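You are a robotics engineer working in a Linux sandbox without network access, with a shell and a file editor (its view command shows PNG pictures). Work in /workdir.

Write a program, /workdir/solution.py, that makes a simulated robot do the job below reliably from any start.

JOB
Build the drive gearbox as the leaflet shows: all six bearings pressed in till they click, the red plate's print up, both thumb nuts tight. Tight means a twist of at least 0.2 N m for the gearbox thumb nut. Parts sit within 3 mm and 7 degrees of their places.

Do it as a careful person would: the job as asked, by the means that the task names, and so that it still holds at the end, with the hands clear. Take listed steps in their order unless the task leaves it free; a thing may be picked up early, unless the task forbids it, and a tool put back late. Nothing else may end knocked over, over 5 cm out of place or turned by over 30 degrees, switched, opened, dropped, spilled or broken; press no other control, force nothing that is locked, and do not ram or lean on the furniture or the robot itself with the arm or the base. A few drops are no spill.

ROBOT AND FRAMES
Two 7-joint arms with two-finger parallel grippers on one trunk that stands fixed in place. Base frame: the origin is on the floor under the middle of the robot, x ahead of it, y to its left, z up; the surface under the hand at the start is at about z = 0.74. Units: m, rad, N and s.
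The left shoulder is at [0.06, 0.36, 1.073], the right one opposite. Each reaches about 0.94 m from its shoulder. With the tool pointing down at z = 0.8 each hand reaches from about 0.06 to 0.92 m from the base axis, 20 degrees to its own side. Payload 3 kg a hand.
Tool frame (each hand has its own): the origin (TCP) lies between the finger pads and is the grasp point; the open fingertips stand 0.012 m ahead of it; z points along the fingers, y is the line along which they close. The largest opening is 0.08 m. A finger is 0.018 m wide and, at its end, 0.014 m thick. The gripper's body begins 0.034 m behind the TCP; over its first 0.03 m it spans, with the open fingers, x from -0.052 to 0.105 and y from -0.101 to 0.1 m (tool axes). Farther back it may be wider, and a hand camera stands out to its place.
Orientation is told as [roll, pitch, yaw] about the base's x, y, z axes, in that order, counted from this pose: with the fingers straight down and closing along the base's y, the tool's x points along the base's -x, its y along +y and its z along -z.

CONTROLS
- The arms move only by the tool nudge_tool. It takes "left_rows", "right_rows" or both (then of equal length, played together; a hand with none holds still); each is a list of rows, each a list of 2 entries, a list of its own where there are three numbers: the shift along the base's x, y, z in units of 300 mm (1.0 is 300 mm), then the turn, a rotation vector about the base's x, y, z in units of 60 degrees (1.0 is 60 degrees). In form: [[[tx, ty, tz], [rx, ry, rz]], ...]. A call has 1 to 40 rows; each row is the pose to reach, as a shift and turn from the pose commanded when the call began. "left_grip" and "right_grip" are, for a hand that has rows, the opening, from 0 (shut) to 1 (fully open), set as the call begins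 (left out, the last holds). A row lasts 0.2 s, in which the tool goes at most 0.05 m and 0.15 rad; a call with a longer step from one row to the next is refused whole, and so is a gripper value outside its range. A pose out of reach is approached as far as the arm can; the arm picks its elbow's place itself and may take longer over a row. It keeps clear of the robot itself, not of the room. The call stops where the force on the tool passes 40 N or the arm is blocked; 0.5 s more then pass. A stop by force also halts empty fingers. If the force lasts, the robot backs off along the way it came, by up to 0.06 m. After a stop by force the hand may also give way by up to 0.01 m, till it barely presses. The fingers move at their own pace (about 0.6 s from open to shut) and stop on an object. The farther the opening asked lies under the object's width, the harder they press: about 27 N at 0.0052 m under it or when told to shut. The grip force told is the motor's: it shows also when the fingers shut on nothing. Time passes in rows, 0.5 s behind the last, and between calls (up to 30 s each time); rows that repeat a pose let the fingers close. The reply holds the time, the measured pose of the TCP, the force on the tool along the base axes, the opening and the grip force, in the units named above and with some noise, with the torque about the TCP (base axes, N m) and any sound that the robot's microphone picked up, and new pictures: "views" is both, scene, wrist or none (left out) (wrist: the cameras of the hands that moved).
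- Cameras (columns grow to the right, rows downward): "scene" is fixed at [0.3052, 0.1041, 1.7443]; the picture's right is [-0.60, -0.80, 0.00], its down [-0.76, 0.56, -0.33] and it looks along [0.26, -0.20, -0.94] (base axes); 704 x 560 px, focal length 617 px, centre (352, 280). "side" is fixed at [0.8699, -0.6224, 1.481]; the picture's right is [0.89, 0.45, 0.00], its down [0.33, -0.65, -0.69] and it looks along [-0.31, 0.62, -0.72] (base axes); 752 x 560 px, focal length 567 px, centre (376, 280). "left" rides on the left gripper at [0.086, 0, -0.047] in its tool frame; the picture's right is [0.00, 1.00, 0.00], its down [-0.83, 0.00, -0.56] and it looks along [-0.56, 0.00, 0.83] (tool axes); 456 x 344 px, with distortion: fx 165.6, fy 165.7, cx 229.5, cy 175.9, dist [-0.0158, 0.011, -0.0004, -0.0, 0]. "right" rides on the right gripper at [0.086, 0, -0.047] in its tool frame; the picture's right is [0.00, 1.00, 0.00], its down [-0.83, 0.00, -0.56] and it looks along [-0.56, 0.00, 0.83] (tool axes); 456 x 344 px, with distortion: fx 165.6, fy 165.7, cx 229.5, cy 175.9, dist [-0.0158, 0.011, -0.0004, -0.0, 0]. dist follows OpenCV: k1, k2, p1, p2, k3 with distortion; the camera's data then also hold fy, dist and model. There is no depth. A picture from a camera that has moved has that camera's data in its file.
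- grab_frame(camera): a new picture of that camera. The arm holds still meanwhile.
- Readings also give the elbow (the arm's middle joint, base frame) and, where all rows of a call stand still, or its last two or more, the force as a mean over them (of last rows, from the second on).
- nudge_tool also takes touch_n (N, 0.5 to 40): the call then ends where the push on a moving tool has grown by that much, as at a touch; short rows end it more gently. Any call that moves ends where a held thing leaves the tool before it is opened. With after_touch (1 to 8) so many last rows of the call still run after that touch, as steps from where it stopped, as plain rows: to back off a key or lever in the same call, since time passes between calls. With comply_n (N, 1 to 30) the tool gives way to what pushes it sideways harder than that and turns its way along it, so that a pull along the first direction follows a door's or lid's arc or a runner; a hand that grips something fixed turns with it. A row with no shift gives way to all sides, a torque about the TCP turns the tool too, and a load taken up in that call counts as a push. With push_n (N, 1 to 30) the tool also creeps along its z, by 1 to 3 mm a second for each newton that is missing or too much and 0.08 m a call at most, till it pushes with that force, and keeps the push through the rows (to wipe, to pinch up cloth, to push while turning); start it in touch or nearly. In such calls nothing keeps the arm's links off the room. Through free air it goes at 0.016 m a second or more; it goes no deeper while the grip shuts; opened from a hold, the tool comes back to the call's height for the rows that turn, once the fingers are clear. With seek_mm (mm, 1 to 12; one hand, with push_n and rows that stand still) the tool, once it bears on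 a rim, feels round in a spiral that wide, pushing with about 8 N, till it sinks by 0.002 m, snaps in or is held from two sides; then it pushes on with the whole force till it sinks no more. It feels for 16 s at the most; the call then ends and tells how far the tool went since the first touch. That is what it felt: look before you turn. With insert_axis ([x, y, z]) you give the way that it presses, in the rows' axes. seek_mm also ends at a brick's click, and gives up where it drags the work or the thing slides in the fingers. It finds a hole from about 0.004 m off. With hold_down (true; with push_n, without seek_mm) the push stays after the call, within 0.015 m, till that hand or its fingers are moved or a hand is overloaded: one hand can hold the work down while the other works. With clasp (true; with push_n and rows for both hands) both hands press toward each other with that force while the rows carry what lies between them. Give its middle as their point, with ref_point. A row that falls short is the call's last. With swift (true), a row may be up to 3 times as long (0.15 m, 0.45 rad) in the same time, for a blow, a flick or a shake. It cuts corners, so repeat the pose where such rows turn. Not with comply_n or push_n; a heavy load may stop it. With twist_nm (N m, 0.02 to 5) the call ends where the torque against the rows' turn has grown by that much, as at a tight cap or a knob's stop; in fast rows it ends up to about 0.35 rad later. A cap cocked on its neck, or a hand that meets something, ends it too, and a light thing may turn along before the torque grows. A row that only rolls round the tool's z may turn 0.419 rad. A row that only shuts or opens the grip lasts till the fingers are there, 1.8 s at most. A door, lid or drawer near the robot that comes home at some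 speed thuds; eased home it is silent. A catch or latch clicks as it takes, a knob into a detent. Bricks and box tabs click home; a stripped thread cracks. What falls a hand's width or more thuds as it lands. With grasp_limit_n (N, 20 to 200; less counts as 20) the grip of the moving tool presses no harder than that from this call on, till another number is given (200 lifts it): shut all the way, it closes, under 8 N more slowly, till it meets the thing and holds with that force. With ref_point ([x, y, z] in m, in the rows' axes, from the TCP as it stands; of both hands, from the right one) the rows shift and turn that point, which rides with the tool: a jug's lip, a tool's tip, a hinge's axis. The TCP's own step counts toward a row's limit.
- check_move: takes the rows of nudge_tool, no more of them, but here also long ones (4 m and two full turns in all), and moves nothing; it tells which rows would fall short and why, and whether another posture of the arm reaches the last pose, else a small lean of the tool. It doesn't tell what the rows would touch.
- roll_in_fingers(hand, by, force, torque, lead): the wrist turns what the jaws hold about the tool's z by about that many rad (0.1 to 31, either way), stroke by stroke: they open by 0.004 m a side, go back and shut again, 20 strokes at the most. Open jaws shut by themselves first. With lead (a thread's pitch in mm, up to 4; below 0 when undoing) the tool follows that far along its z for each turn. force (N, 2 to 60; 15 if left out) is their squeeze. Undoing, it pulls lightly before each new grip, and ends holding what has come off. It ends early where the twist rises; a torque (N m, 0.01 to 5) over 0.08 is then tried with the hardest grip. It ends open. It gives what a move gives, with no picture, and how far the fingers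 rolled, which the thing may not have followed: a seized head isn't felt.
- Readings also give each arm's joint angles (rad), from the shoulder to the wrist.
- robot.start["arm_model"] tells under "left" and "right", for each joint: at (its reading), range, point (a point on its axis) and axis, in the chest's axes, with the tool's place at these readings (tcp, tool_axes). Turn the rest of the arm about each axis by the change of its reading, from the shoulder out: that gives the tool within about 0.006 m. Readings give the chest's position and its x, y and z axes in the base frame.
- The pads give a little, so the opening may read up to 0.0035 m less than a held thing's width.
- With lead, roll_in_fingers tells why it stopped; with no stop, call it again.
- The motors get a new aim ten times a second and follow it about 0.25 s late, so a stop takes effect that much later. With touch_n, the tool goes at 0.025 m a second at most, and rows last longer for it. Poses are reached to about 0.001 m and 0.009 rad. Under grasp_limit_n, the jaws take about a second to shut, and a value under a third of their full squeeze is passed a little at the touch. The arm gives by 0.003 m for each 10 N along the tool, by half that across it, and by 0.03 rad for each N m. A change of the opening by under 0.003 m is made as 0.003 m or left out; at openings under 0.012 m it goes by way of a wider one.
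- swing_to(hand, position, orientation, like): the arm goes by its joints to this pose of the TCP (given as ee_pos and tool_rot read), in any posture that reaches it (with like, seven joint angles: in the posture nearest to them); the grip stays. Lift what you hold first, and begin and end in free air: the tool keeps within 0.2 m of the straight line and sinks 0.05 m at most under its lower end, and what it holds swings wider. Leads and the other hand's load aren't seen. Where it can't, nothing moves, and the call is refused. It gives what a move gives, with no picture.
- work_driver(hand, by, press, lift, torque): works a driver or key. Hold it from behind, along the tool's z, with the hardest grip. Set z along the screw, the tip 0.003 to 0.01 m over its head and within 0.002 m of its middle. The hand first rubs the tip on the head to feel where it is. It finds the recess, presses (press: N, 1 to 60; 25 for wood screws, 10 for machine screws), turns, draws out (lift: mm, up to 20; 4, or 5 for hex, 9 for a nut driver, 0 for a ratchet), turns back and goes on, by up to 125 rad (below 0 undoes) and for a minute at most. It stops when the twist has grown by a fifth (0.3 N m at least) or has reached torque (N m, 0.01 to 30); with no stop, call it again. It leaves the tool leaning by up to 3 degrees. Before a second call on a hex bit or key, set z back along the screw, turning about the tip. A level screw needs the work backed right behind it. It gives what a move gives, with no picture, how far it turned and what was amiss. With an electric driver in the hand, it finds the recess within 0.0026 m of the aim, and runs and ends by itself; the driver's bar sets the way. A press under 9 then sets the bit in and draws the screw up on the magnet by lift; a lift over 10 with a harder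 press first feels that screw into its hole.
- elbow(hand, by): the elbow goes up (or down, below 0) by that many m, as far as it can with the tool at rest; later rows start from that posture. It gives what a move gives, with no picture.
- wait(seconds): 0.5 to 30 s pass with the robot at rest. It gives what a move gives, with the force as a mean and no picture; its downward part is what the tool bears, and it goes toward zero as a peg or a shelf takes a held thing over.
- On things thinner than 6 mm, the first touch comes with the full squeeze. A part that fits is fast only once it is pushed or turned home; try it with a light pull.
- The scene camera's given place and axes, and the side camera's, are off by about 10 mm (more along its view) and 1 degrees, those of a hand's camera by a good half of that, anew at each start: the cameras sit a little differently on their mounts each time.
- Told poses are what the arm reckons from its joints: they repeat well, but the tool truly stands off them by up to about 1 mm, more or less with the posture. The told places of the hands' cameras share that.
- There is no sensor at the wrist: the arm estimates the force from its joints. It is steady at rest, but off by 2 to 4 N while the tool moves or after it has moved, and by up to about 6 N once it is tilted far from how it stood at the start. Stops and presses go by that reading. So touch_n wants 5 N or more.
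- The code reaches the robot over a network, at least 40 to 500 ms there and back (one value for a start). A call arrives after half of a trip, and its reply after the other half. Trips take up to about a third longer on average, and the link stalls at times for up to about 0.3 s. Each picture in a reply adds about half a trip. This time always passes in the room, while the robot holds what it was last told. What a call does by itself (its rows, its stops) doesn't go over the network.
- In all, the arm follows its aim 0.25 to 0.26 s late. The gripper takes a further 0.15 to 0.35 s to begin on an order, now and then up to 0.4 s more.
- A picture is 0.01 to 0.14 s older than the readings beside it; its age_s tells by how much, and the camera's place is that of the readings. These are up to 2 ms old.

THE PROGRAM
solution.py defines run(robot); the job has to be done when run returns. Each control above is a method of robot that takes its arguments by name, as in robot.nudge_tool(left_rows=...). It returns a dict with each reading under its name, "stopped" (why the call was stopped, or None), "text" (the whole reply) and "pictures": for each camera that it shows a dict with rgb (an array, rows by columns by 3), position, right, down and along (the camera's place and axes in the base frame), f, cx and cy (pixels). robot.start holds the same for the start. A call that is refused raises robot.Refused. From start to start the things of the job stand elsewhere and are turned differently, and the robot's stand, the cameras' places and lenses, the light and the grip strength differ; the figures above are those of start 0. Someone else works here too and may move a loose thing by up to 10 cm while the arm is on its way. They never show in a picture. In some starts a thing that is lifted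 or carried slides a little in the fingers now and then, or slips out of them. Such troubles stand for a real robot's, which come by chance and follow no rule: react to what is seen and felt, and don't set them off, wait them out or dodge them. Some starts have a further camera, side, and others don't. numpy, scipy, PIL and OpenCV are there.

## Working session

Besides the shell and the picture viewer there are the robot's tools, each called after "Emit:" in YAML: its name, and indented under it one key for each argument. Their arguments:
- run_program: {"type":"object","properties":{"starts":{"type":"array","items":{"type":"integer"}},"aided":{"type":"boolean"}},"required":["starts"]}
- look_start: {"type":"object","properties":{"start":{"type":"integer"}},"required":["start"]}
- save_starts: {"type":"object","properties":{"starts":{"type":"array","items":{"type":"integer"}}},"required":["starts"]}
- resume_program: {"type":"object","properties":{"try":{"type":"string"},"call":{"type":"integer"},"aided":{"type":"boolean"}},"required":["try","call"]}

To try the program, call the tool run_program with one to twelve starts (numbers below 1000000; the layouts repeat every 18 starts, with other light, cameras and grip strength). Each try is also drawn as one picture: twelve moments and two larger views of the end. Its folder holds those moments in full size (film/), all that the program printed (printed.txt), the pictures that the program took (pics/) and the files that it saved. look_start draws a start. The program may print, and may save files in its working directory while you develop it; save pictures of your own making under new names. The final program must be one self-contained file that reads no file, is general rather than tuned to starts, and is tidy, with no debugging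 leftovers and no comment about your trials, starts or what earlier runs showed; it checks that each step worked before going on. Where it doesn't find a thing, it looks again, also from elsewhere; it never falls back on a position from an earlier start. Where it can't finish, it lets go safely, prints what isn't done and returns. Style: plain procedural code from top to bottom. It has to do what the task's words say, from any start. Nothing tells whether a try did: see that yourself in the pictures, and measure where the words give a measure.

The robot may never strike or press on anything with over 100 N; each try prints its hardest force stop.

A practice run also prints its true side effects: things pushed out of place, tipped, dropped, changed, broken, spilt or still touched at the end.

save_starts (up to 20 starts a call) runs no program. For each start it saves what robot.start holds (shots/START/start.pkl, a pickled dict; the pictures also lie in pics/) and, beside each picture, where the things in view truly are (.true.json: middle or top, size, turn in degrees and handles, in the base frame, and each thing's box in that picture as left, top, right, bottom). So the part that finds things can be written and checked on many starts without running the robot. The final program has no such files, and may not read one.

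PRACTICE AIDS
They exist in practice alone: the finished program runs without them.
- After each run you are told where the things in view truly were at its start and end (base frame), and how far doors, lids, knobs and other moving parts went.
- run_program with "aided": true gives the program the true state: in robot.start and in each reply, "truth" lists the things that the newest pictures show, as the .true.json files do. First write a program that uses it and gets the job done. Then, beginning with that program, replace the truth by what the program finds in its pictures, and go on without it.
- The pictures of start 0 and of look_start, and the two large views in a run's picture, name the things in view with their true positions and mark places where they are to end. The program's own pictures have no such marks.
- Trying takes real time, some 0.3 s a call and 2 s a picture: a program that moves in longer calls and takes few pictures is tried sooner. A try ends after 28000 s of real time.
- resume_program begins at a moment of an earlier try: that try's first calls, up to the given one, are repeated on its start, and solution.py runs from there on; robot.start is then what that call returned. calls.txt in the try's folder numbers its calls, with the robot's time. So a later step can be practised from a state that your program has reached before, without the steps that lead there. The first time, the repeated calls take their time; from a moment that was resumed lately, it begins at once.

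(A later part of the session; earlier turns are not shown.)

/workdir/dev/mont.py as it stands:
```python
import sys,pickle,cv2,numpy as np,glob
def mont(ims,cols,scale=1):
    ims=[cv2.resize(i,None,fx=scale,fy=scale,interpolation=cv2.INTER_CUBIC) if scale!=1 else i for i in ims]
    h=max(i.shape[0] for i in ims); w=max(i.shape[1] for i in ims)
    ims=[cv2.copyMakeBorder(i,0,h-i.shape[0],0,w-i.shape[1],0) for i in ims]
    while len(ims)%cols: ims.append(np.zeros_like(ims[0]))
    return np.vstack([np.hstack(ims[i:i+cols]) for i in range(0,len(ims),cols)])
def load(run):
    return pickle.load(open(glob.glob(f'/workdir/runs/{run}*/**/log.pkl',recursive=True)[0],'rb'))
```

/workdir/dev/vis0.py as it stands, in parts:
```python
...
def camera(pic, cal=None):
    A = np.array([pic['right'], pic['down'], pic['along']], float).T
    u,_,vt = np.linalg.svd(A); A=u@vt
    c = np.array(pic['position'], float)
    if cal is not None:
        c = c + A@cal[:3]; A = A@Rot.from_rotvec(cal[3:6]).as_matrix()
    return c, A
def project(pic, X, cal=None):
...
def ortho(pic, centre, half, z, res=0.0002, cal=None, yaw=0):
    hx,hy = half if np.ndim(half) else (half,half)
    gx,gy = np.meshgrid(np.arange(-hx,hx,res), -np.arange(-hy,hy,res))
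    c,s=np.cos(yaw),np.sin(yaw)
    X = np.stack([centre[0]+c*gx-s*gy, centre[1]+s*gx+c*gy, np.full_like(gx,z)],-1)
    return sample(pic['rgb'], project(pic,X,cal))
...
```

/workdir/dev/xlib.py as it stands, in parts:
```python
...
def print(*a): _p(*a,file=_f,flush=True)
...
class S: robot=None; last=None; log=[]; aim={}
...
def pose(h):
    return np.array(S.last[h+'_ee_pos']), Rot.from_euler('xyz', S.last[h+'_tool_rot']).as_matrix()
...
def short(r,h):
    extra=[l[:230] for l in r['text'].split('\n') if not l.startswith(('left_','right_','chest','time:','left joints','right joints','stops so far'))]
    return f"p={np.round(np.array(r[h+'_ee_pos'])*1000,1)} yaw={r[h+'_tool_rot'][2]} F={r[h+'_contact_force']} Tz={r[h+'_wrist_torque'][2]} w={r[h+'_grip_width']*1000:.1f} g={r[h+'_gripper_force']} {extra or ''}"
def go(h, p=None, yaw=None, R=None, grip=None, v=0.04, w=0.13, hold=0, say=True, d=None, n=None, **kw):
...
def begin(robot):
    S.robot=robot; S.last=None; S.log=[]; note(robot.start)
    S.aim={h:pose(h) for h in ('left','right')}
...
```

View /workdir/v/b.png

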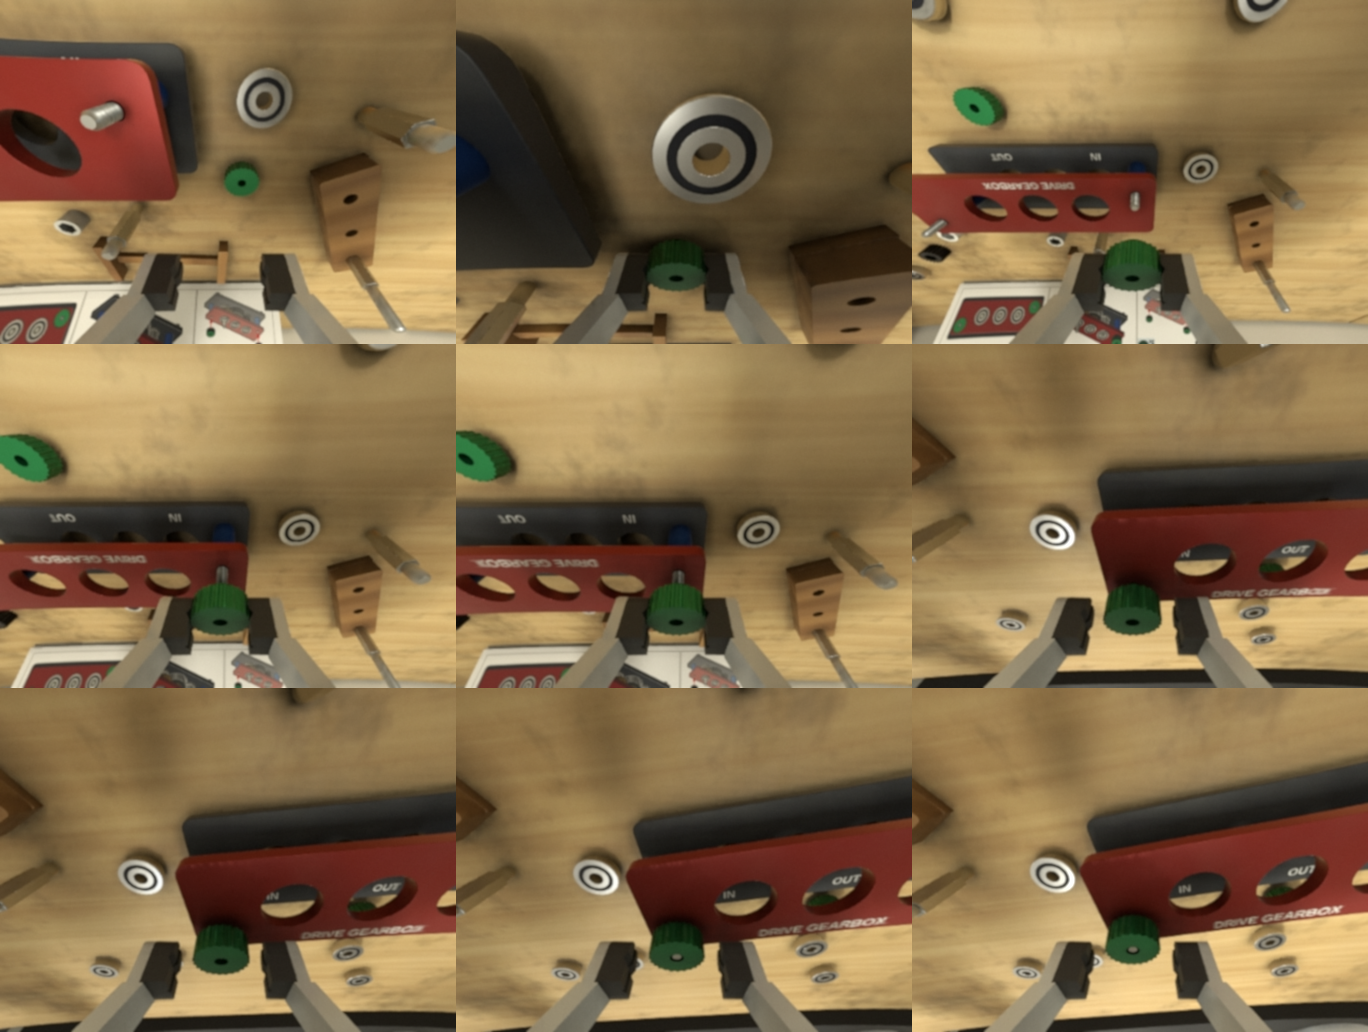

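```bash
cd /workdir; cat > dev/c8.py <<'E'
import sys; sys.path.insert(0,'/workdir/dev')
from mont import *; from vis0 import *
np.set_printoptions(precision=2,suppress=True,linewidth=160)
cal=np.load('dev/cal3l.npy')
L=load('012'); ims=[]
for l in L[-8:]:
    p=l['pic']; tcp=np.array(l['read']['left_ee_pos'])
    im=p['rgb'].astype(float)+1; g=np.log(im[...,1]/im[...,0]); m=(g>0.35); m[:230]=0; m[:,:170]=0; m[:,280:]=0
    ii,jj=np.nonzero(m); print(l['tag'],tcp*1000,ii.min(),ii.max(),jj.min(),jj.max())
    c,A=camera(p,cal)
    # bore = dark pixels in the nut
    ims.append(p['rgb'][225:310,170:280,::-1])
    print('  ',[ (z,project(p,np.r_[tcp[:2],z],cal).round(1)) for z in tcp[2]+np.array([-0.016,-0.005])])
cv2.imwrite('v/a.png',mont(ims,4,3.5))
E
python3 dev/c8.py
```

```text
held [636.   42.9 756.2] 240 281 190 250
   [(np.float64(0.7402), array([220.8, 251.1])), (np.float64(0.7512), array([219.9, 274.3]))]
plate [574.3  -6.7 850.2] 241 343 190 275
   [(np.float64(0.8341999999999999), array([220.2, 251.2])), (np.float64(0.8452), array([219.2, 274.5]))]
over [575.1  -6.9 822.6] 239 343 190 250
   [(np.float64(0.8066), array([219.9, 251.4])), (np.float64(0.8176), array([218.8, 274.7]))]
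on [576.6  -6.8 818.2] 239 281 190 250
   [(np.float64(0.8022), array([220.9, 251.2])), (np.float64(0.8132), array([219.9, 274.5]))]
roll [573.4  -6.3 811.1] 240 287 194 246
   [(np.float64(0.7951), array([221.8, 252.7])), (np.float64(0.8061), array([221. , 275.8]))]
roll [571.6  -5.9 811.4] 237 283 195 246
   [(np.float64(0.7954), array([222. , 252.9])), (np.float64(0.8064), array([221.3, 275.9]))]
roll [568.2  -5.3 811.1] 234 280 195 245
   [(np.float64(0.7951), array([221.7, 253.1])), (np.float64(0.8061), array([221.1, 275.9]))]
roll [566.6  -4.8 813.6] 230 273 195 245
   [(np.float64(0.7976), array([221.1, 253.1])), (np.float64(0.8086), array([220.6, 276. ]))]
```

View /workdir/v/a.png

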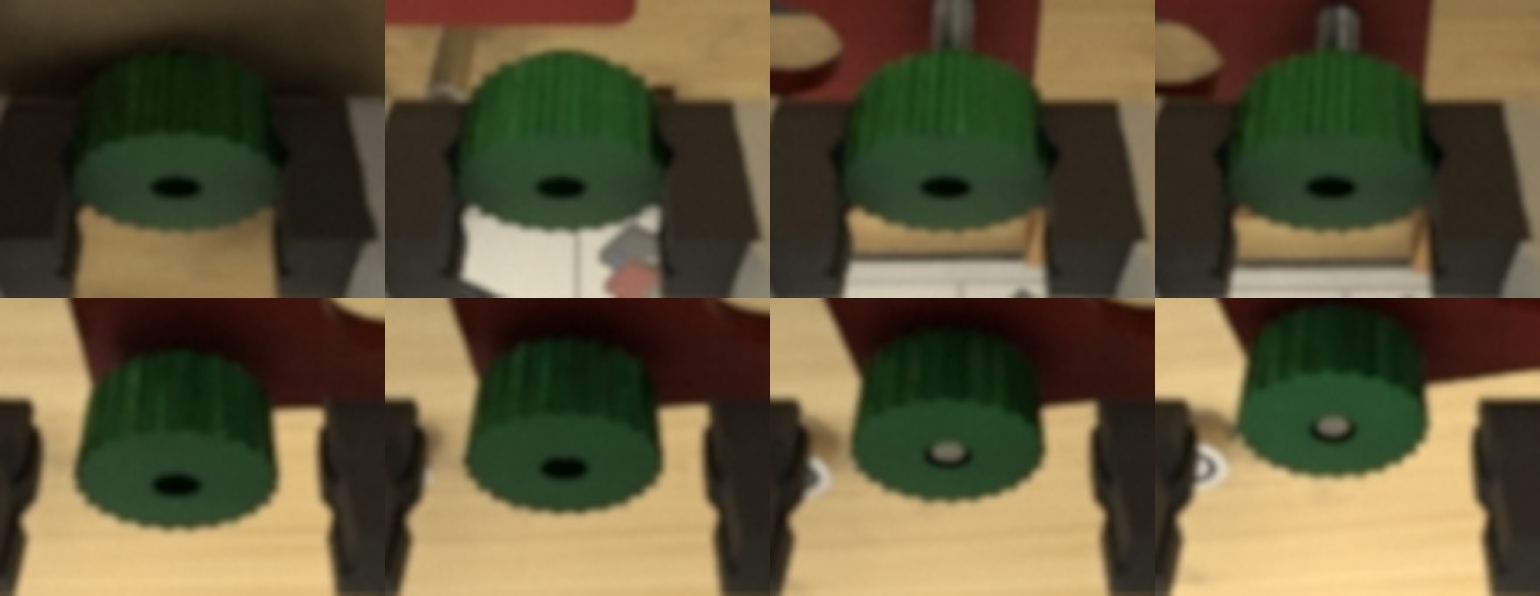

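```bash
cd /workdir
cat > dev/e11.py <<'E'
def shot(h,tag,p,yaw=0,R=None,**info):
    r=go(h,p,yaw,R=R,say=False,v=0.05,w=0.15,hold=1,views='wrist')
    S.log.append(dict(tag=tag,cam=h,pic=dict(r['pictures'][h]),read={k:v for k,v in S.last.items() if k not in('truth','arm_model')},truth=r.get('truth'),**info))
    if 'out of reach' in r['text']: S.aim[h]=pose(h); print(short(r,h))
def run(robot):
    begin(robot); T=list(robot.start['truth'])
    PARK={'left':[0.30,0.50,1.0],'right':[0.30,-0.50,1.0]}
    for h in PARK: go(h,PARK[h],0,say=False,v=0.05)
    for c in robot.start['pictures']:
        if c in('scene','side'):
            r=robot.grab_frame(camera=c); S.log.append(dict(tag='survey',cam=c,pic=dict(r['pictures'][c]),truth=r.get('truth')))
            if c=='scene': T=r['truth']
    for h,sg in (('left',1),('right',-1)):
        d=lambda t,sg=sg:np.hypot(t['centre'][0]-.06,t['centre'][1]-sg*.36)
        b=np.array(min([t for t in T if 'bearing' in t['name']],key=d)['centre'][:2])
        for dx,dy,z,y in ((0,0,.92,0),(0,0,.83,0),(0,0,.83,-1.3*sg),(0,0,.83,-2.6*sg),(0,.07,.83,0),(0,-.07,.83,0),(.04,0,.83,0.8*sg)):
            shot(h,'cal',[b[0]+dx,b[1]+dy,z],y,at=b)
        shot(h,'cal',[b[0]-.02,b[1],.85],R=Rot.from_euler('y',-.3).as_matrix(),at=b)
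        todo=[t for t in T if d(t)<d(t,-sg) and 'bearing' not in t['name']]
        while todo:
            t=min(todo,key=lambda t:np.linalg.norm(t['centre'][:2]-pose(h)[0][:2])); todo.remove(t)
            c=np.array(t['centre'][:2]); sh=np.array([.06,sg*.36]); c=sh+(c-sh)*min(1,0.78/d(t))
            shot(h,t['name'],[*c,0.86 if 'long' in t['name'] else 0.835],at=t['centre'])
        go(h,d=[0,0,0.08],say=False); go(h,PARK[h],0,say=False,v=0.05)
    pickle.dump(S.log, open('log.pkl','wb'))
E
cat dev/vis0.py dev/xlib.py dev/e11.py > solution.py
```

```text
(no output)
```

Emit:
run_program:
  starts: [9,19,22,30]
  aided: true

```text
start 9: the program ran to its end; ended at 77 s after 37 calls; force stops 0; side effects: none; picture: runs/013_start9/film.png
truly, at the start (base frame, m): gearbox base middle [0.483, -0.242, 0.771], turned -3.0 degrees; front plate middle [0.764, -0.013, 0.757], turned -81.0 degrees; short gear shaft middle [0.57, 0.059, 0.764], turned -121.0 degrees; short gear shaft middle [0.628, 0.091, 0.764], turned -13.0 degrees; long gear shaft middle [0.65, 0.232, 0.78], turned -86.0 degrees; small black gear middle [0.54, 0.015, 0.746], turned -3.0 degrees; large black gear middle [0.389, -0.092, 0.746], turned -85.0 degrees; small bronze gear middle [0.446, 0.064, 0.746], turned -143.0 degrees; large bronze gear middle [0.709, -0.238, 0.746], turned 168.0 degrees; white spacer middle [0.528, -0.07, 0.747], turned -42.0 degrees; white spacer middle [0.614, -0.249, 0.747], turned 8.0 degrees; blue standoff middle [0.745, 0.145, 0.755], turned -92.0 degrees; blue standoff middle [0.597, -0.176, 0.755], turned -98.0 degrees; gearbox bearing middle [0.561, 0.156, 0.745], turned -103.0 degrees; gearbox bearing middle [0.614, 0.011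, 0.745], turned -82.0 degrees; gearbox bearing middle [0.593, -0.071, 0.745], turned -164.0 degrees
truly, at the end (base frame, m): gearbox base middle [0.483, -0.242, 0.771], turned -3.0 degrees; front plate middle [0.764, -0.013, 0.757], turned -81.0 degrees; short gear shaft middle [0.57, 0.059, 0.764], turned -121.0 degrees; short gear shaft middle [0.628, 0.091, 0.764], turned -13.0 degrees; long gear shaft middle [0.65, 0.232, 0.78], turned -86.0 degrees; small black gear middle [0.54, 0.015, 0.746], turned -3.0 degrees; large black gear middle [0.389, -0.092, 0.746], turned -85.0 degrees; small bronze gear middle [0.446, 0.064, 0.746], turned -143.0 degrees; large bronze gear middle [0.709, -0.238, 0.746], turned 168.0 degrees; white spacer middle [0.528, -0.07, 0.747], turned -42.0 degrees; white spacer middle [0.614, -0.249, 0.747], turned 8.0 degrees; blue standoff middle [0.777, 0.22, 0.755], turned -93.0 degrees; blue standoff middle [0.597, -0.176, 0.755], turned -98.0 degrees; gearbox bearing middle [0.561, 0.156, 0.745], turned -103.0 degrees; gearbox bearing middle [0.614, 0.011, 0.745], turned -82.0 degrees; gearbox bearing middle [0.593, -0.071, 0.745], turned -164.0 degrees

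start 19: the program ran to its end; ended at 78 s after 37 calls; force stops 0; side effects: none; picture: runs/013_start19/film.png
truly, at the start (base frame, m): gearbox base middle [0.69, 0.115, 0.771], turned -90.0 degrees; front plate middle [0.862, 0.115, 0.757], turned -92.0 degrees; short gear shaft middle [0.779, 0.282, 0.764], turned -165.0 degrees; short gear shaft middle [0.766, 0.11, 0.764], turned -155.0 degrees; long gear shaft middle [0.779, 0.346, 0.78], turned -92.0 degrees; small black gear middle [0.534, 0.107, 0.746], turned 75.0 degrees; large black gear middle [0.537, -0.142, 0.746], turned -151.0 degrees; small bronze gear middle [0.6, 0.087, 0.746], turned 24.0 degrees; large bronze gear middle [0.785, -0.155, 0.746], turned 83.0 degrees; white spacer middle [0.903, -0.136, 0.747], turned -130.0 degrees; white spacer middle [0.879, -0.071, 0.747], turned -50.0 degrees; blue standoff middle [0.846, 0.254, 0.755], turned 103.0 degrees; blue standoff middle [0.782, 0.41, 0.755], turned -152.0 degrees; gearbox bearing middle [0.512, 0.252, 0.745], turned 22.0 degrees; gearbox bearing middle [0.847, 0.383, 0.745], turned -69.0 degrees; gearbox bearing middle [0.671, 0.275, 0.745], turned -14.0 degrees
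truly, at the end (base frame, m): gearbox base middle [0.69, 0.115, 0.771], turned -90.0 degrees; front plate middle [0.862, 0.115, 0.757], turned -92.0 degrees; short gear shaft middle [0.779, 0.282, 0.764], turned -165.0 degrees; short gear shaft middle [0.766, 0.11, 0.764], turned -155.0 degrees; long gear shaft middle [0.779, 0.346, 0.78], turned -92.0 degrees; small black gear middle [0.534, 0.107, 0.746], turned 75.0 degrees; large black gear middle [0.537, -0.142, 0.746], turned -151.0 degrees; small bronze gear middle [0.6, 0.087, 0.746], turned 24.0 degrees; large bronze gear middle [0.785, -0.155, 0.746], turned 83.0 degrees; white spacer middle [0.903, -0.136, 0.747], turned -130.0 degrees; white spacer middle [0.879, -0.071, 0.747], turned -50.0 degrees; blue standoff middle [0.846, 0.254, 0.755], turned 103.0 degrees; blue standoff middle [0.782, 0.41, 0.755], turned -152.0 degrees; gearbox bearing middle [0.512, 0.252, 0.745], turned 22.0 degrees; gearbox bearing middle [0.847, 0.383, 0.745], turned -69.0 degrees; gearbox bearing middle [0.671, 0.275, 0.745], turned -14.0 degrees

start 22: the program ran to its end; ended at 83 s after 37 calls; force stops 0; side effects: none; picture: runs/013_start22/film.png
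truly, at the start (base frame, m): gearbox base middle [0.45, 0.088, 0.771], turned -9.0 degrees; front plate middle [0.751, 0.09, 0.757], turned -99.0 degrees; short gear shaft middle [0.585, 0.112, 0.764], turned -115.0 degrees; short gear shaft middle [0.63, 0.191, 0.764], turned -133.0 degrees; long gear shaft middle [0.65, 0.246, 0.78], turned -92.0 degrees; small black gear middle [0.462, 0.207, 0.746], turned -173.0 degrees; large black gear middle [0.575, -0.137, 0.746], turned 6.0 degrees; small bronze gear middle [0.587, -0.223, 0.746], turned -160.0 degrees; large bronze gear middle [0.701, -0.163, 0.746], turned 96.0 degrees; white spacer middle [0.727, -0.097, 0.747], turned -130.0 degrees; white spacer middle [0.672, -0.078, 0.747], turned 109.0 degrees; blue standoff middle [0.547, 0.345, 0.755], turned -118.0 degrees; blue standoff middle [0.667, 0.309, 0.755], turned 169.0 degrees; gearbox bearing middle [0.384, 0.246, 0.745], turned 179.0 degrees; gearbox bearing middle [0.62, -0.054, 0.745], turned 96.0 degrees; gearbox bearing middle [0.521, -0.044, 0.745], turned -60.0 degrees
truly, at the end (base frame, m): gearbox base middle [0.45, 0.088, 0.771], turned -9.0 degrees; front plate middle [0.751, 0.09, 0.757], turned -99.0 degrees; short gear shaft middle [0.585, 0.112, 0.764], turned -115.0 degrees; short gear shaft middle [0.63, 0.191, 0.764], turned -133.0 degrees; long gear shaft middle [0.65, 0.246, 0.78], turned -92.0 degrees; small black gear middle [0.462, 0.207, 0.746], turned -173.0 degrees; large black gear middle [0.575, -0.137, 0.746], turned 6.0 degrees; small bronze gear middle [0.587, -0.223, 0.746], turned -160.0 degrees; large bronze gear middle [0.701, -0.163, 0.746], turned 96.0 degrees; white spacer middle [0.727, -0.097, 0.747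], turned -130.0 degrees; white spacer middle [0.672, -0.078, 0.747], turned 109.0 degrees; blue standoff middle [0.547, 0.345, 0.755], turned -118.0 degrees; blue standoff middle [0.667, 0.309, 0.755], turned 169.0 degrees; gearbox bearing middle [0.384, 0.246, 0.745], turned 179.0 degrees; gearbox bearing middle [0.62, -0.054, 0.745], turned 96.0 degrees; gearbox bearing middle [0.521, -0.044, 0.745], turned -60.0 degrees

start 30: the program ran to its end; ended at 76 s after 37 calls; force stops 0; side effects: none; picture: runs/013_start30/film.png
truly, at the start (base frame, m): gearbox base middle [0.55, 0.052, 0.771], turned 88.0 degrees; front plate middle [0.816, -0.055, 0.757], turned -87.0 degrees; short gear shaft middle [0.758, 0.096, 0.764], turned 112.0 degrees; short gear shaft middle [0.517, 0.205, 0.764], turned 135.0 degrees; long gear shaft middle [0.753, 0.187, 0.78], turned -91.0 degrees; small black gear middle [0.722, -0.136, 0.746], turned -54.0 degrees; large black gear middle [0.875, -0.328, 0.746], turned -169.0 degrees; small bronze gear middle [0.667, -0.051, 0.746], turned -87.0 degrees; large bronze gear middle [0.654, -0.232, 0.746], turned 167.0 degrees; white spacer middle [0.416, -0.127, 0.747], turned 75.0 degrees; white spacer middle [0.741, -0.013, 0.747], turned 103.0 degrees; blue standoff middle [0.741, 0.05, 0.755], turned 63.0 degrees; blue standoff middle [0.718, -0.075, 0.755], turned -161.0 degrees; gearbox bearing middle [0.717, 0.26, 0.745], turned -115.0 degrees; gearbox bearing middle [0.594, 0.186, 0.745], turned -97.0 degrees; gearbox bearing middle [0.497, 0.276, 0.745], turned 149.0 degrees
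truly, at the end (base frame, m): gearbox base middle [0.55, 0.052, 0.771], turned 88.0 degrees; front plate middle [0.816, -0.055, 0.757], turned -87.0 degrees; short gear shaft middle [0.758, 0.096, 0.764], turned 112.0 degrees; short gear shaft middle [0.517, 0.205, 0.764], turned 135.0 degrees; long gear shaft middle [0.753, 0.187, 0.78], turned -91.0 degrees; small black gear middle [0.722, -0.136, 0.746], turned -54.0 degrees; large black gear middle [0.875, -0.328, 0.746], turned -169.0 degrees; small bronze gear middle [0.667, -0.051, 0.746], turned -87.0 degrees; large bronze gear middle [0.654, -0.232, 0.746], turned 167.0 degrees; white spacer middle [0.416, -0.127, 0.747], turned 75.0 degrees; white spacer middle [0.741, -0.013, 0.747], turned 103.0 degrees; blue standoff middle [0.741, 0.05, 0.755], turned 63.0 degrees; blue standoff middle [0.718, -0.075, 0.755], turned -161.0 degrees; gearbox bearing middle [0.717, 0.26, 0.745], turned -115.0 degrees; gearbox bearing middle [0.594, 0.186, 0.745], turned -97.0 degrees; gearbox bearing middle [0.497, 0.276, 0.745], turned 149.0 degrees
```

```bash
cd /workdir; ls -l --time-style=full-iso runs/01[3-6]*/log.pkl; cat runs/01[3-6]*/out.txt | cut -c1-300
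```

```text
-rw-r--r-- 1 agent agent 16227690 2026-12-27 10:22:26.813301547 +0000 runs/013_start19/log.pkl
-rw-r--r-- 1 agent agent 16227723 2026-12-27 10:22:30.009301403 +0000 runs/013_start22/log.pkl
-rw-r--r-- 1 agent agent 16227826 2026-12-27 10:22:22.877301723 +0000 runs/013_start30/log.pkl
-rw-r--r-- 1 agent agent 16227802 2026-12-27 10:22:24.217301663 +0000 runs/013_start9/log.pkl
p=[510.8 309.4 829.7] yaw=0.431 F=[0.2, 0.6, -0.9] Tz=-0.02 w=80.0 g=0.0 ['right hand out of reach, approached as far as the arm can: row 16 (row 16: the arm is stretched; short by 0.005 m and 0.14 rad)']
p=[592.9 245.5 830.2] yaw=0.335 F=[0.1, -0.2, -1.6] Tz=0.0 w=80.0 g=0.1 ['right hand out of reach, approached as far as the arm can: row 16 (row 16: the arm is stretched; short by 0.003 m and 0.052 rad)']
```

```bash
cd /workdir; python3 -c "
import sys; sys.path.insert(0,'dev')
from mont import *
S=[load('013_start%d'%s) for s in (9,19,22,30)]
cv2.imwrite('v/a.png',mont([L[0]['pic']['rgb'][:,:,::-1] for L in S],2,1))
from vis0 import *
ims=[]
for L in S:
  for l in L:
    if l['tag'] in('survey','cal') or 'base' in l['tag'] or 'plate' in l['tag']: continue
    u=project(l['pic'],np.array(l['at'])).astype(int); im=cv2.copyMakeBorder(l['pic']['rgb'],60,60,60,60,0)
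    ims.append(im[u[1]+15:u[1]+105,u[0]+15:u[0]+105,::-1])
cv2.imwrite('v/b.png',mont(ims,9,2))
"
```

```text
(no output)
```

View /workdir/v/a.png

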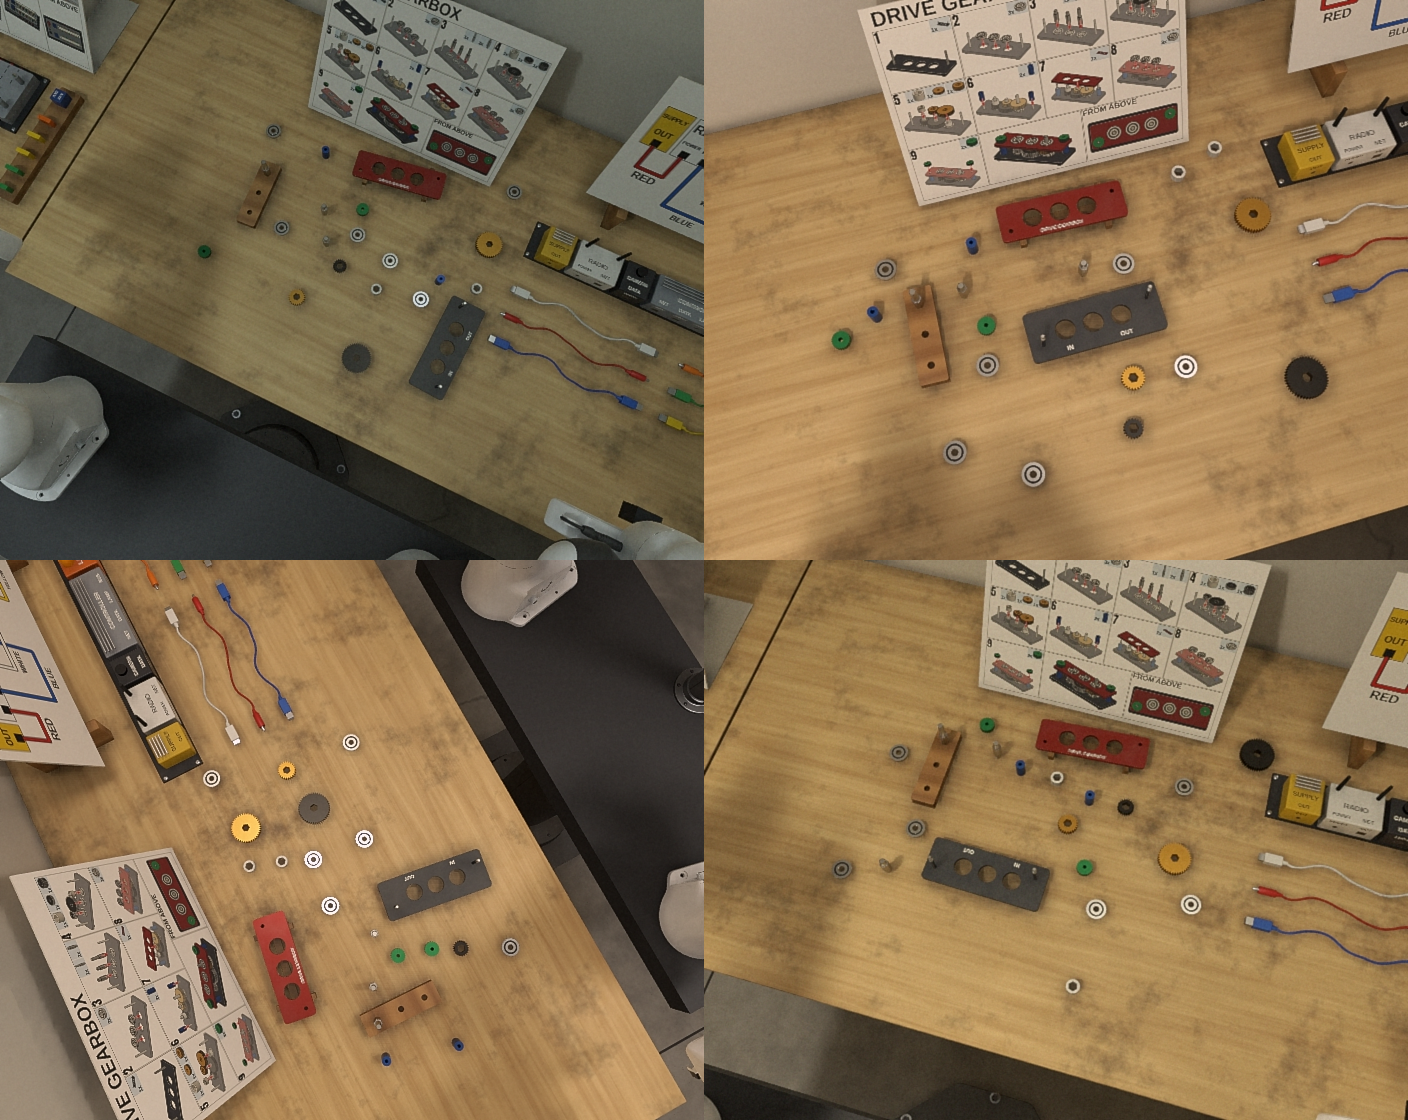

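View /workdir/v/b.png

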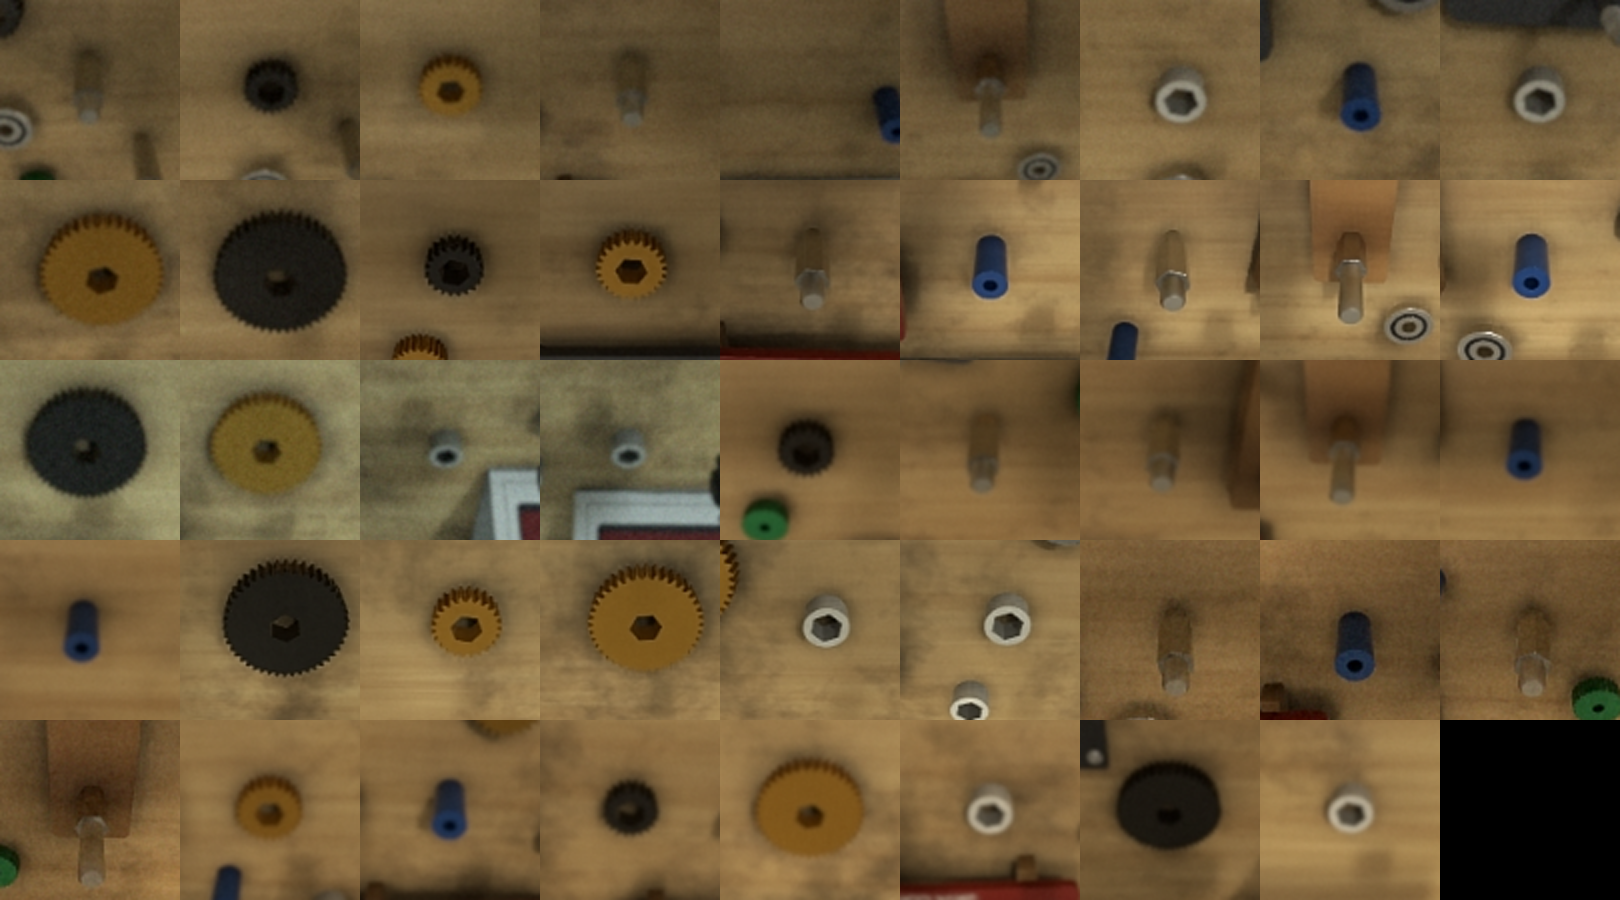

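```bash
cd /workdir; cat > dev/c9.py <<'E'
import sys; sys.path.insert(0,'/workdir/dev')
from mont import *; from vis0 import *
S=[load('013_start%d'%s) for s in (9,19,22,30)]
def feat(rgb):
    f=np.log(cv2.GaussianBlur(rgb.astype(np.float32),(0,0),0.7)+8)
    return np.dstack([f.mean(2),f[...,2]-f[...,0],f[...,1]-(f[...,0]+f[...,2])/2])
ims=[];im2=[]
for L in S:
    p=dict(L[0]['pic']); p['rgb']=feat(p['rgb']); o=ortho(p,(0.63,0.03),(0.45,0.33),0.745,0.0015,yaw=-np.pi/2)
    m=np.median(o.reshape(-1,3),0); print(m); o-=m
    ims.append(np.clip(128+np.dstack([o[...,1]*300,o[...,2]*500,-o[...,1]*300]),0,255).astype(np.uint8))
    for l in L:
        if l['tag'] in('survey','cal') or 'base' in l['tag'] or 'plate' in l['tag']: continue
        f=feat(l['pic']['rgb']); f-=np.median(f[:200].reshape(-1,3),0)
        u=project(l['pic'],np.array(l['at'])).astype(int); o=cv2.copyMakeBorder(f,60,60,60,60,0)[u[1]+15:u[1]+105,u[0]+15:u[0]+105]
        im2.append(np.clip(128+np.dstack([o[...,1]*300,o[...,2]*500,-o[...,1]*300]),0,255).astype(np.uint8))
cv2.imwrite('v/a.png',mont(ims,2,1.3)); cv2.imwrite('v/b.png',mont(im2,9,2))
E
python3 dev/c9.py
```

```text
[ 4.584798   -0.47213012  0.11604862]
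[ 4.8638134  -0.6432288   0.08266325]
[ 4.8998184  -0.639189    0.07805485]
[ 4.8338003  -0.6699004   0.11635518]
```

View /workdir/v/a.png

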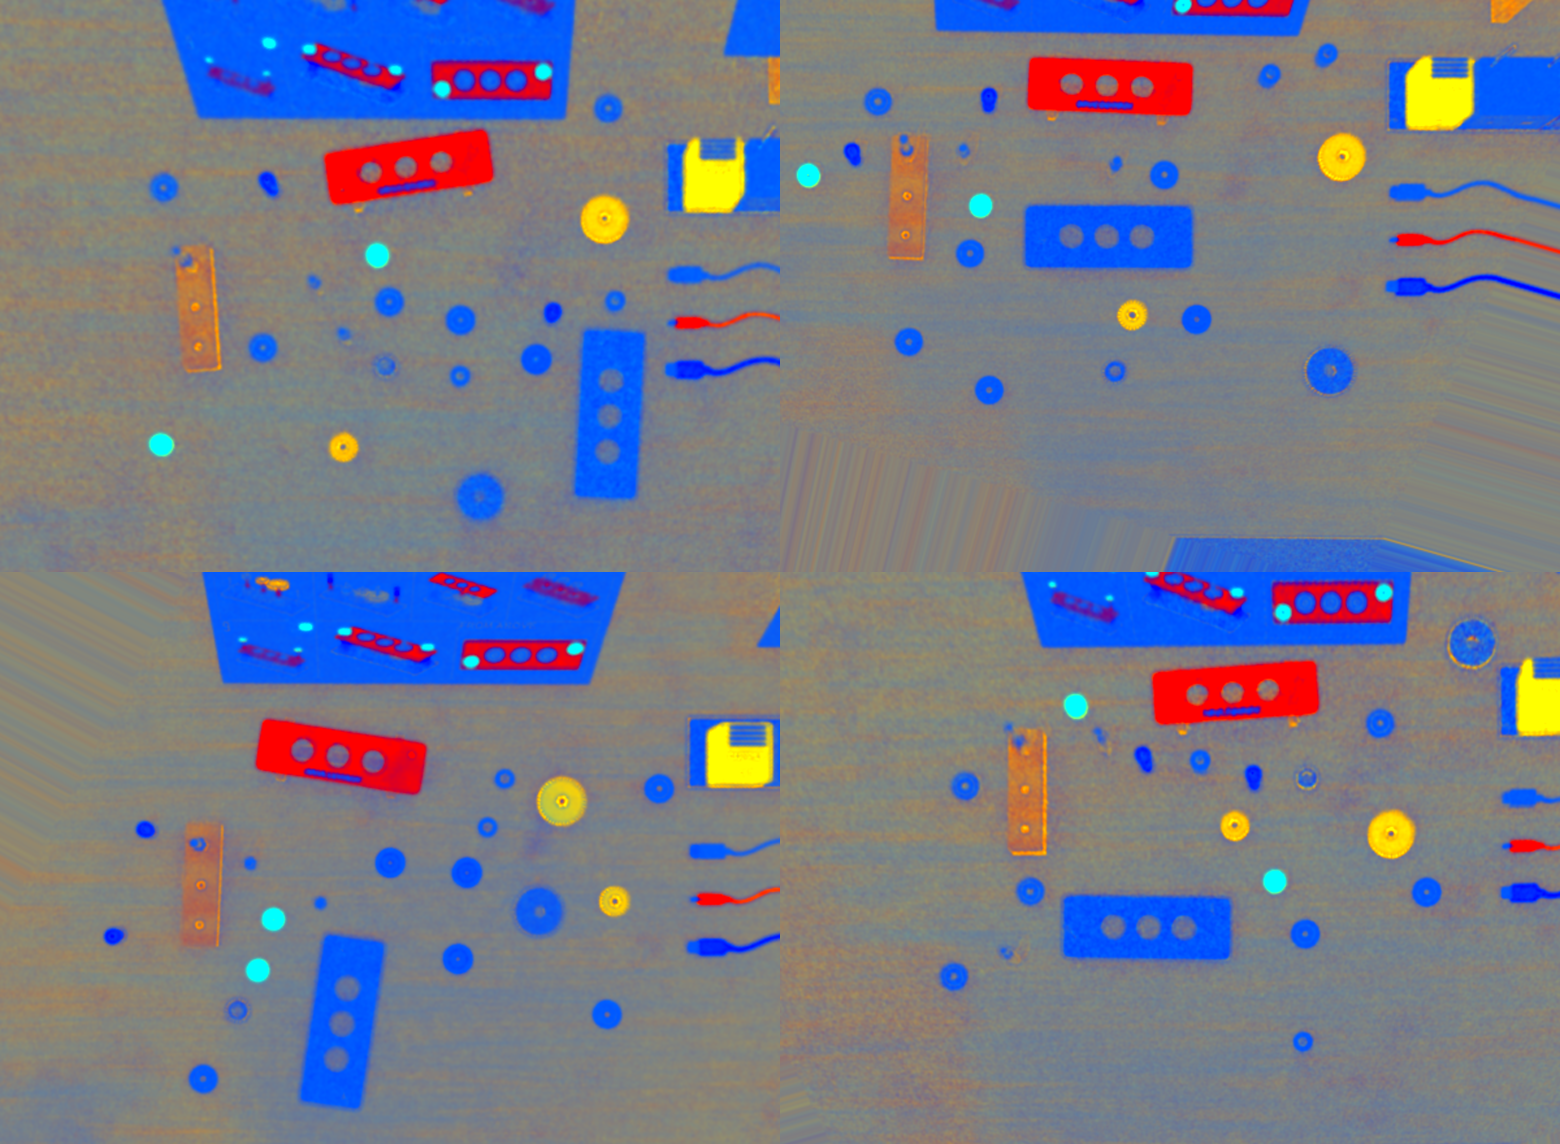

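View /workdir/v/b.png

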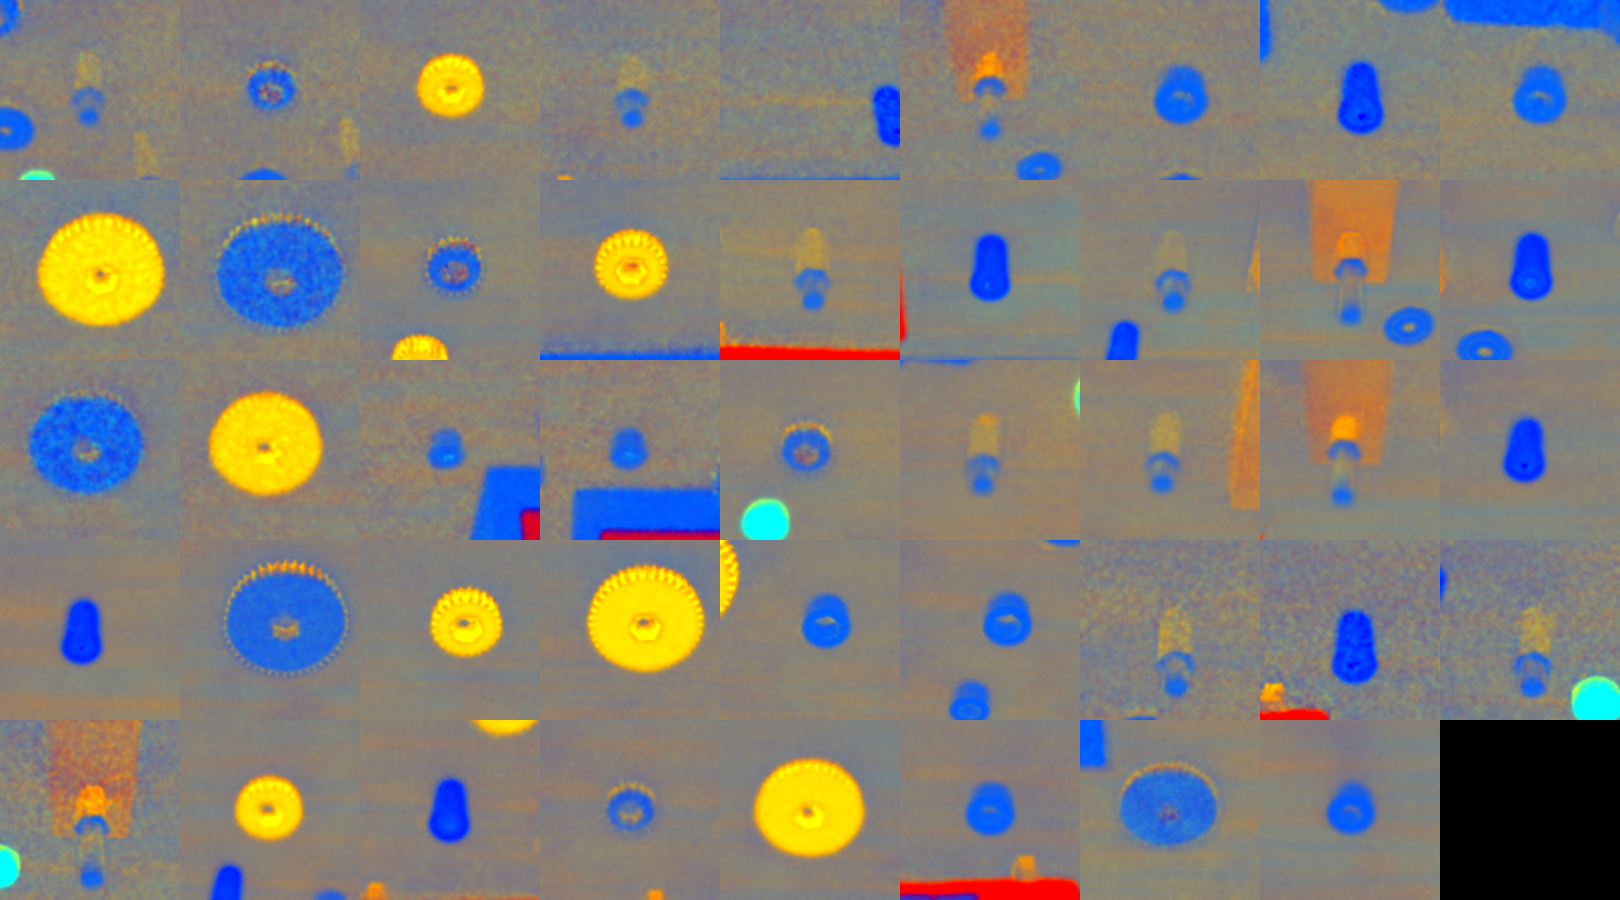

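Emit:
save_starts:
  starts: [100,101,102,103,104,105,106,107,108,109,110,111,112,113,114,115,116,117]

```text
shots/100: start.pkl, pics/000_scene.true.json, pics/000_right.true.json, pics/000_left.true.json, pics/000_side.true.json
shots/101: start.pkl, pics/000_scene.true.json, pics/000_right.true.json, pics/000_left.true.json, pics/000_side.true.json
shots/102: start.pkl, pics/000_scene.true.json, pics/000_right.true.json, pics/000_left.true.json, pics/000_side.true.json
shots/103: start.pkl, pics/000_scene.true.json, pics/000_right.true.json, pics/000_left.true.json, pics/000_side.true.json
shots/104: start.pkl, pics/000_scene.true.json, pics/000_right.true.json, pics/000_left.true.json, pics/000_side.true.json
shots/105: start.pkl, pics/000_scene.true.json, pics/000_right.true.json, pics/000_left.true.json, pics/000_side.true.json
shots/106: start.pkl, pics/000_scene.true.json, pics/000_right.true.json, pics/000_left.true.json, pics/000_side.true.json
shots/107: start.pkl, pics/000_scene.true.json, pics/000_right.true.json, pics/000_left.true.json, pics/000_side.true.json
shots/108: start.pkl, pics/000_scene.true.json, pics/000_right.true.json, pics/000_left.true.json, pics/000_side.true.json
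shots/109: start.pkl, pics/000_scene.true.json, pics/000_right.true.json, pics/000_left.true.json, pics/000_side.true.json
shots/110: start.pkl, pics/000_scene.true.json, pics/000_right.true.json, pics/000_left.true.json, pics/000_side.true.json
shots/111: start.pkl, pics/000_scene.true.json, pics/000_right.true.json, pics/000_left.true.json, pics/000_side.true.json
shots/112: start.pkl, pics/000_scene.true.json, pics/000_right.true.json, pics/000_left.true.json, pics/000_side.true.json
shots/113: start.pkl, pics/000_scene.true.json, pics/000_right.true.json, pics/000_left.true.json, pics/000_side.true.json
shots/114: start.pkl, pics/000_scene.true.json, pics/000_right.true.json, pics/000_left.true.json, pics/000_side.true.json
shots/115: start.pkl, pics/000_scene.true.json, pics/000_right.true.json, pics/000_left.true.json, pics/000_side.true.json
shots/116: start.pkl, pics/000_scene.true.json, pics/000_right.true.json, pics/000_left.true.json, pics/000_side.true.json
shots/117: start.pkl, pics/000_scene.true.json, pics/000_right.true.json, pics/000_left.true.json, pics/000_side.true.json
```

```bash
cd /workdir; cat > dev/c10.py <<'E'
import sys,json,collections; sys.path.insert(0,'/workdir/dev')
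from mont import *; from vis0 import *
np.set_printoptions(precision=2,suppress=True,linewidth=160)
def feat(rgb):
    f=np.log(cv2.GaussianBlur(rgb.astype(np.float32),(0,0),0.7)+8)
    return np.dstack([f.mean(2),f[...,2]-f[...,0],f[...,1]-(f[...,0]+f[...,2])/2])
st=collections.defaultdict(list); tab=collections.defaultdict(list)
for s in [*range(18),*range(100,118)]:
    d=pickle.load(open(f'shots/{s}/start.pkl','rb'))
    for c in ('scene','left','right'):
        p=dict(d['pictures'][c]); f=feat(p['rgb']); T=json.load(open(f'shots/{s}/pics/000_{c}.true.json'))['things']
        if c=='scene': p['rgb']=f; a=ortho(p,(0.65,0.0),(0.15,0.25),0.745,0.003).reshape(-1,3)
        else: a=f[:200,60:-60].reshape(-1,3)
        ok=(a[:,1]<-0.3)&(a[:,1]>-1)&(a[:,2]>0); m=np.median(a[ok],0); tab[c].append(m)
        for t in T:
            l,tp,r,b=t['box']; 
            if l<2 or tp<2 or r>f.shape[1]-2 or b>(200 if c!='scene' else 555): continue
            q=(f[tp:b+1,l:r+1]-m); h,w=q.shape[:2]; yy,xx=np.mgrid[-1:1:h*1j,-1:1:w*1j]; rr=np.hypot(xx,yy)
            k=(rr<0.75)&(rr>(0.3 if 'shaft' not in t['name'] and 'stand' not in t['name'] else -1))
            st[t['name'],c=='scene'].append(np.median(q[k],0))
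for c in tab: print(c,np.percentile(tab[c],[0,50,100],axis=0).T.tolist().__repr__()[:0],np.percentile(tab[c],[0,50,100],axis=0).T.ravel())
for k in sorted(st): print(k,len(st[k]),*np.percentile(st[k],[3,15,50,85,97],axis=0).T)
E
python3 dev/c10.py
```

```text
Traceback (most recent call last):
  File "/workdir/dev/c10.py", line 16, in <module>
    l,tp,r,b=t['box'];
             ~^^^^^^^
KeyError: 'box'
```

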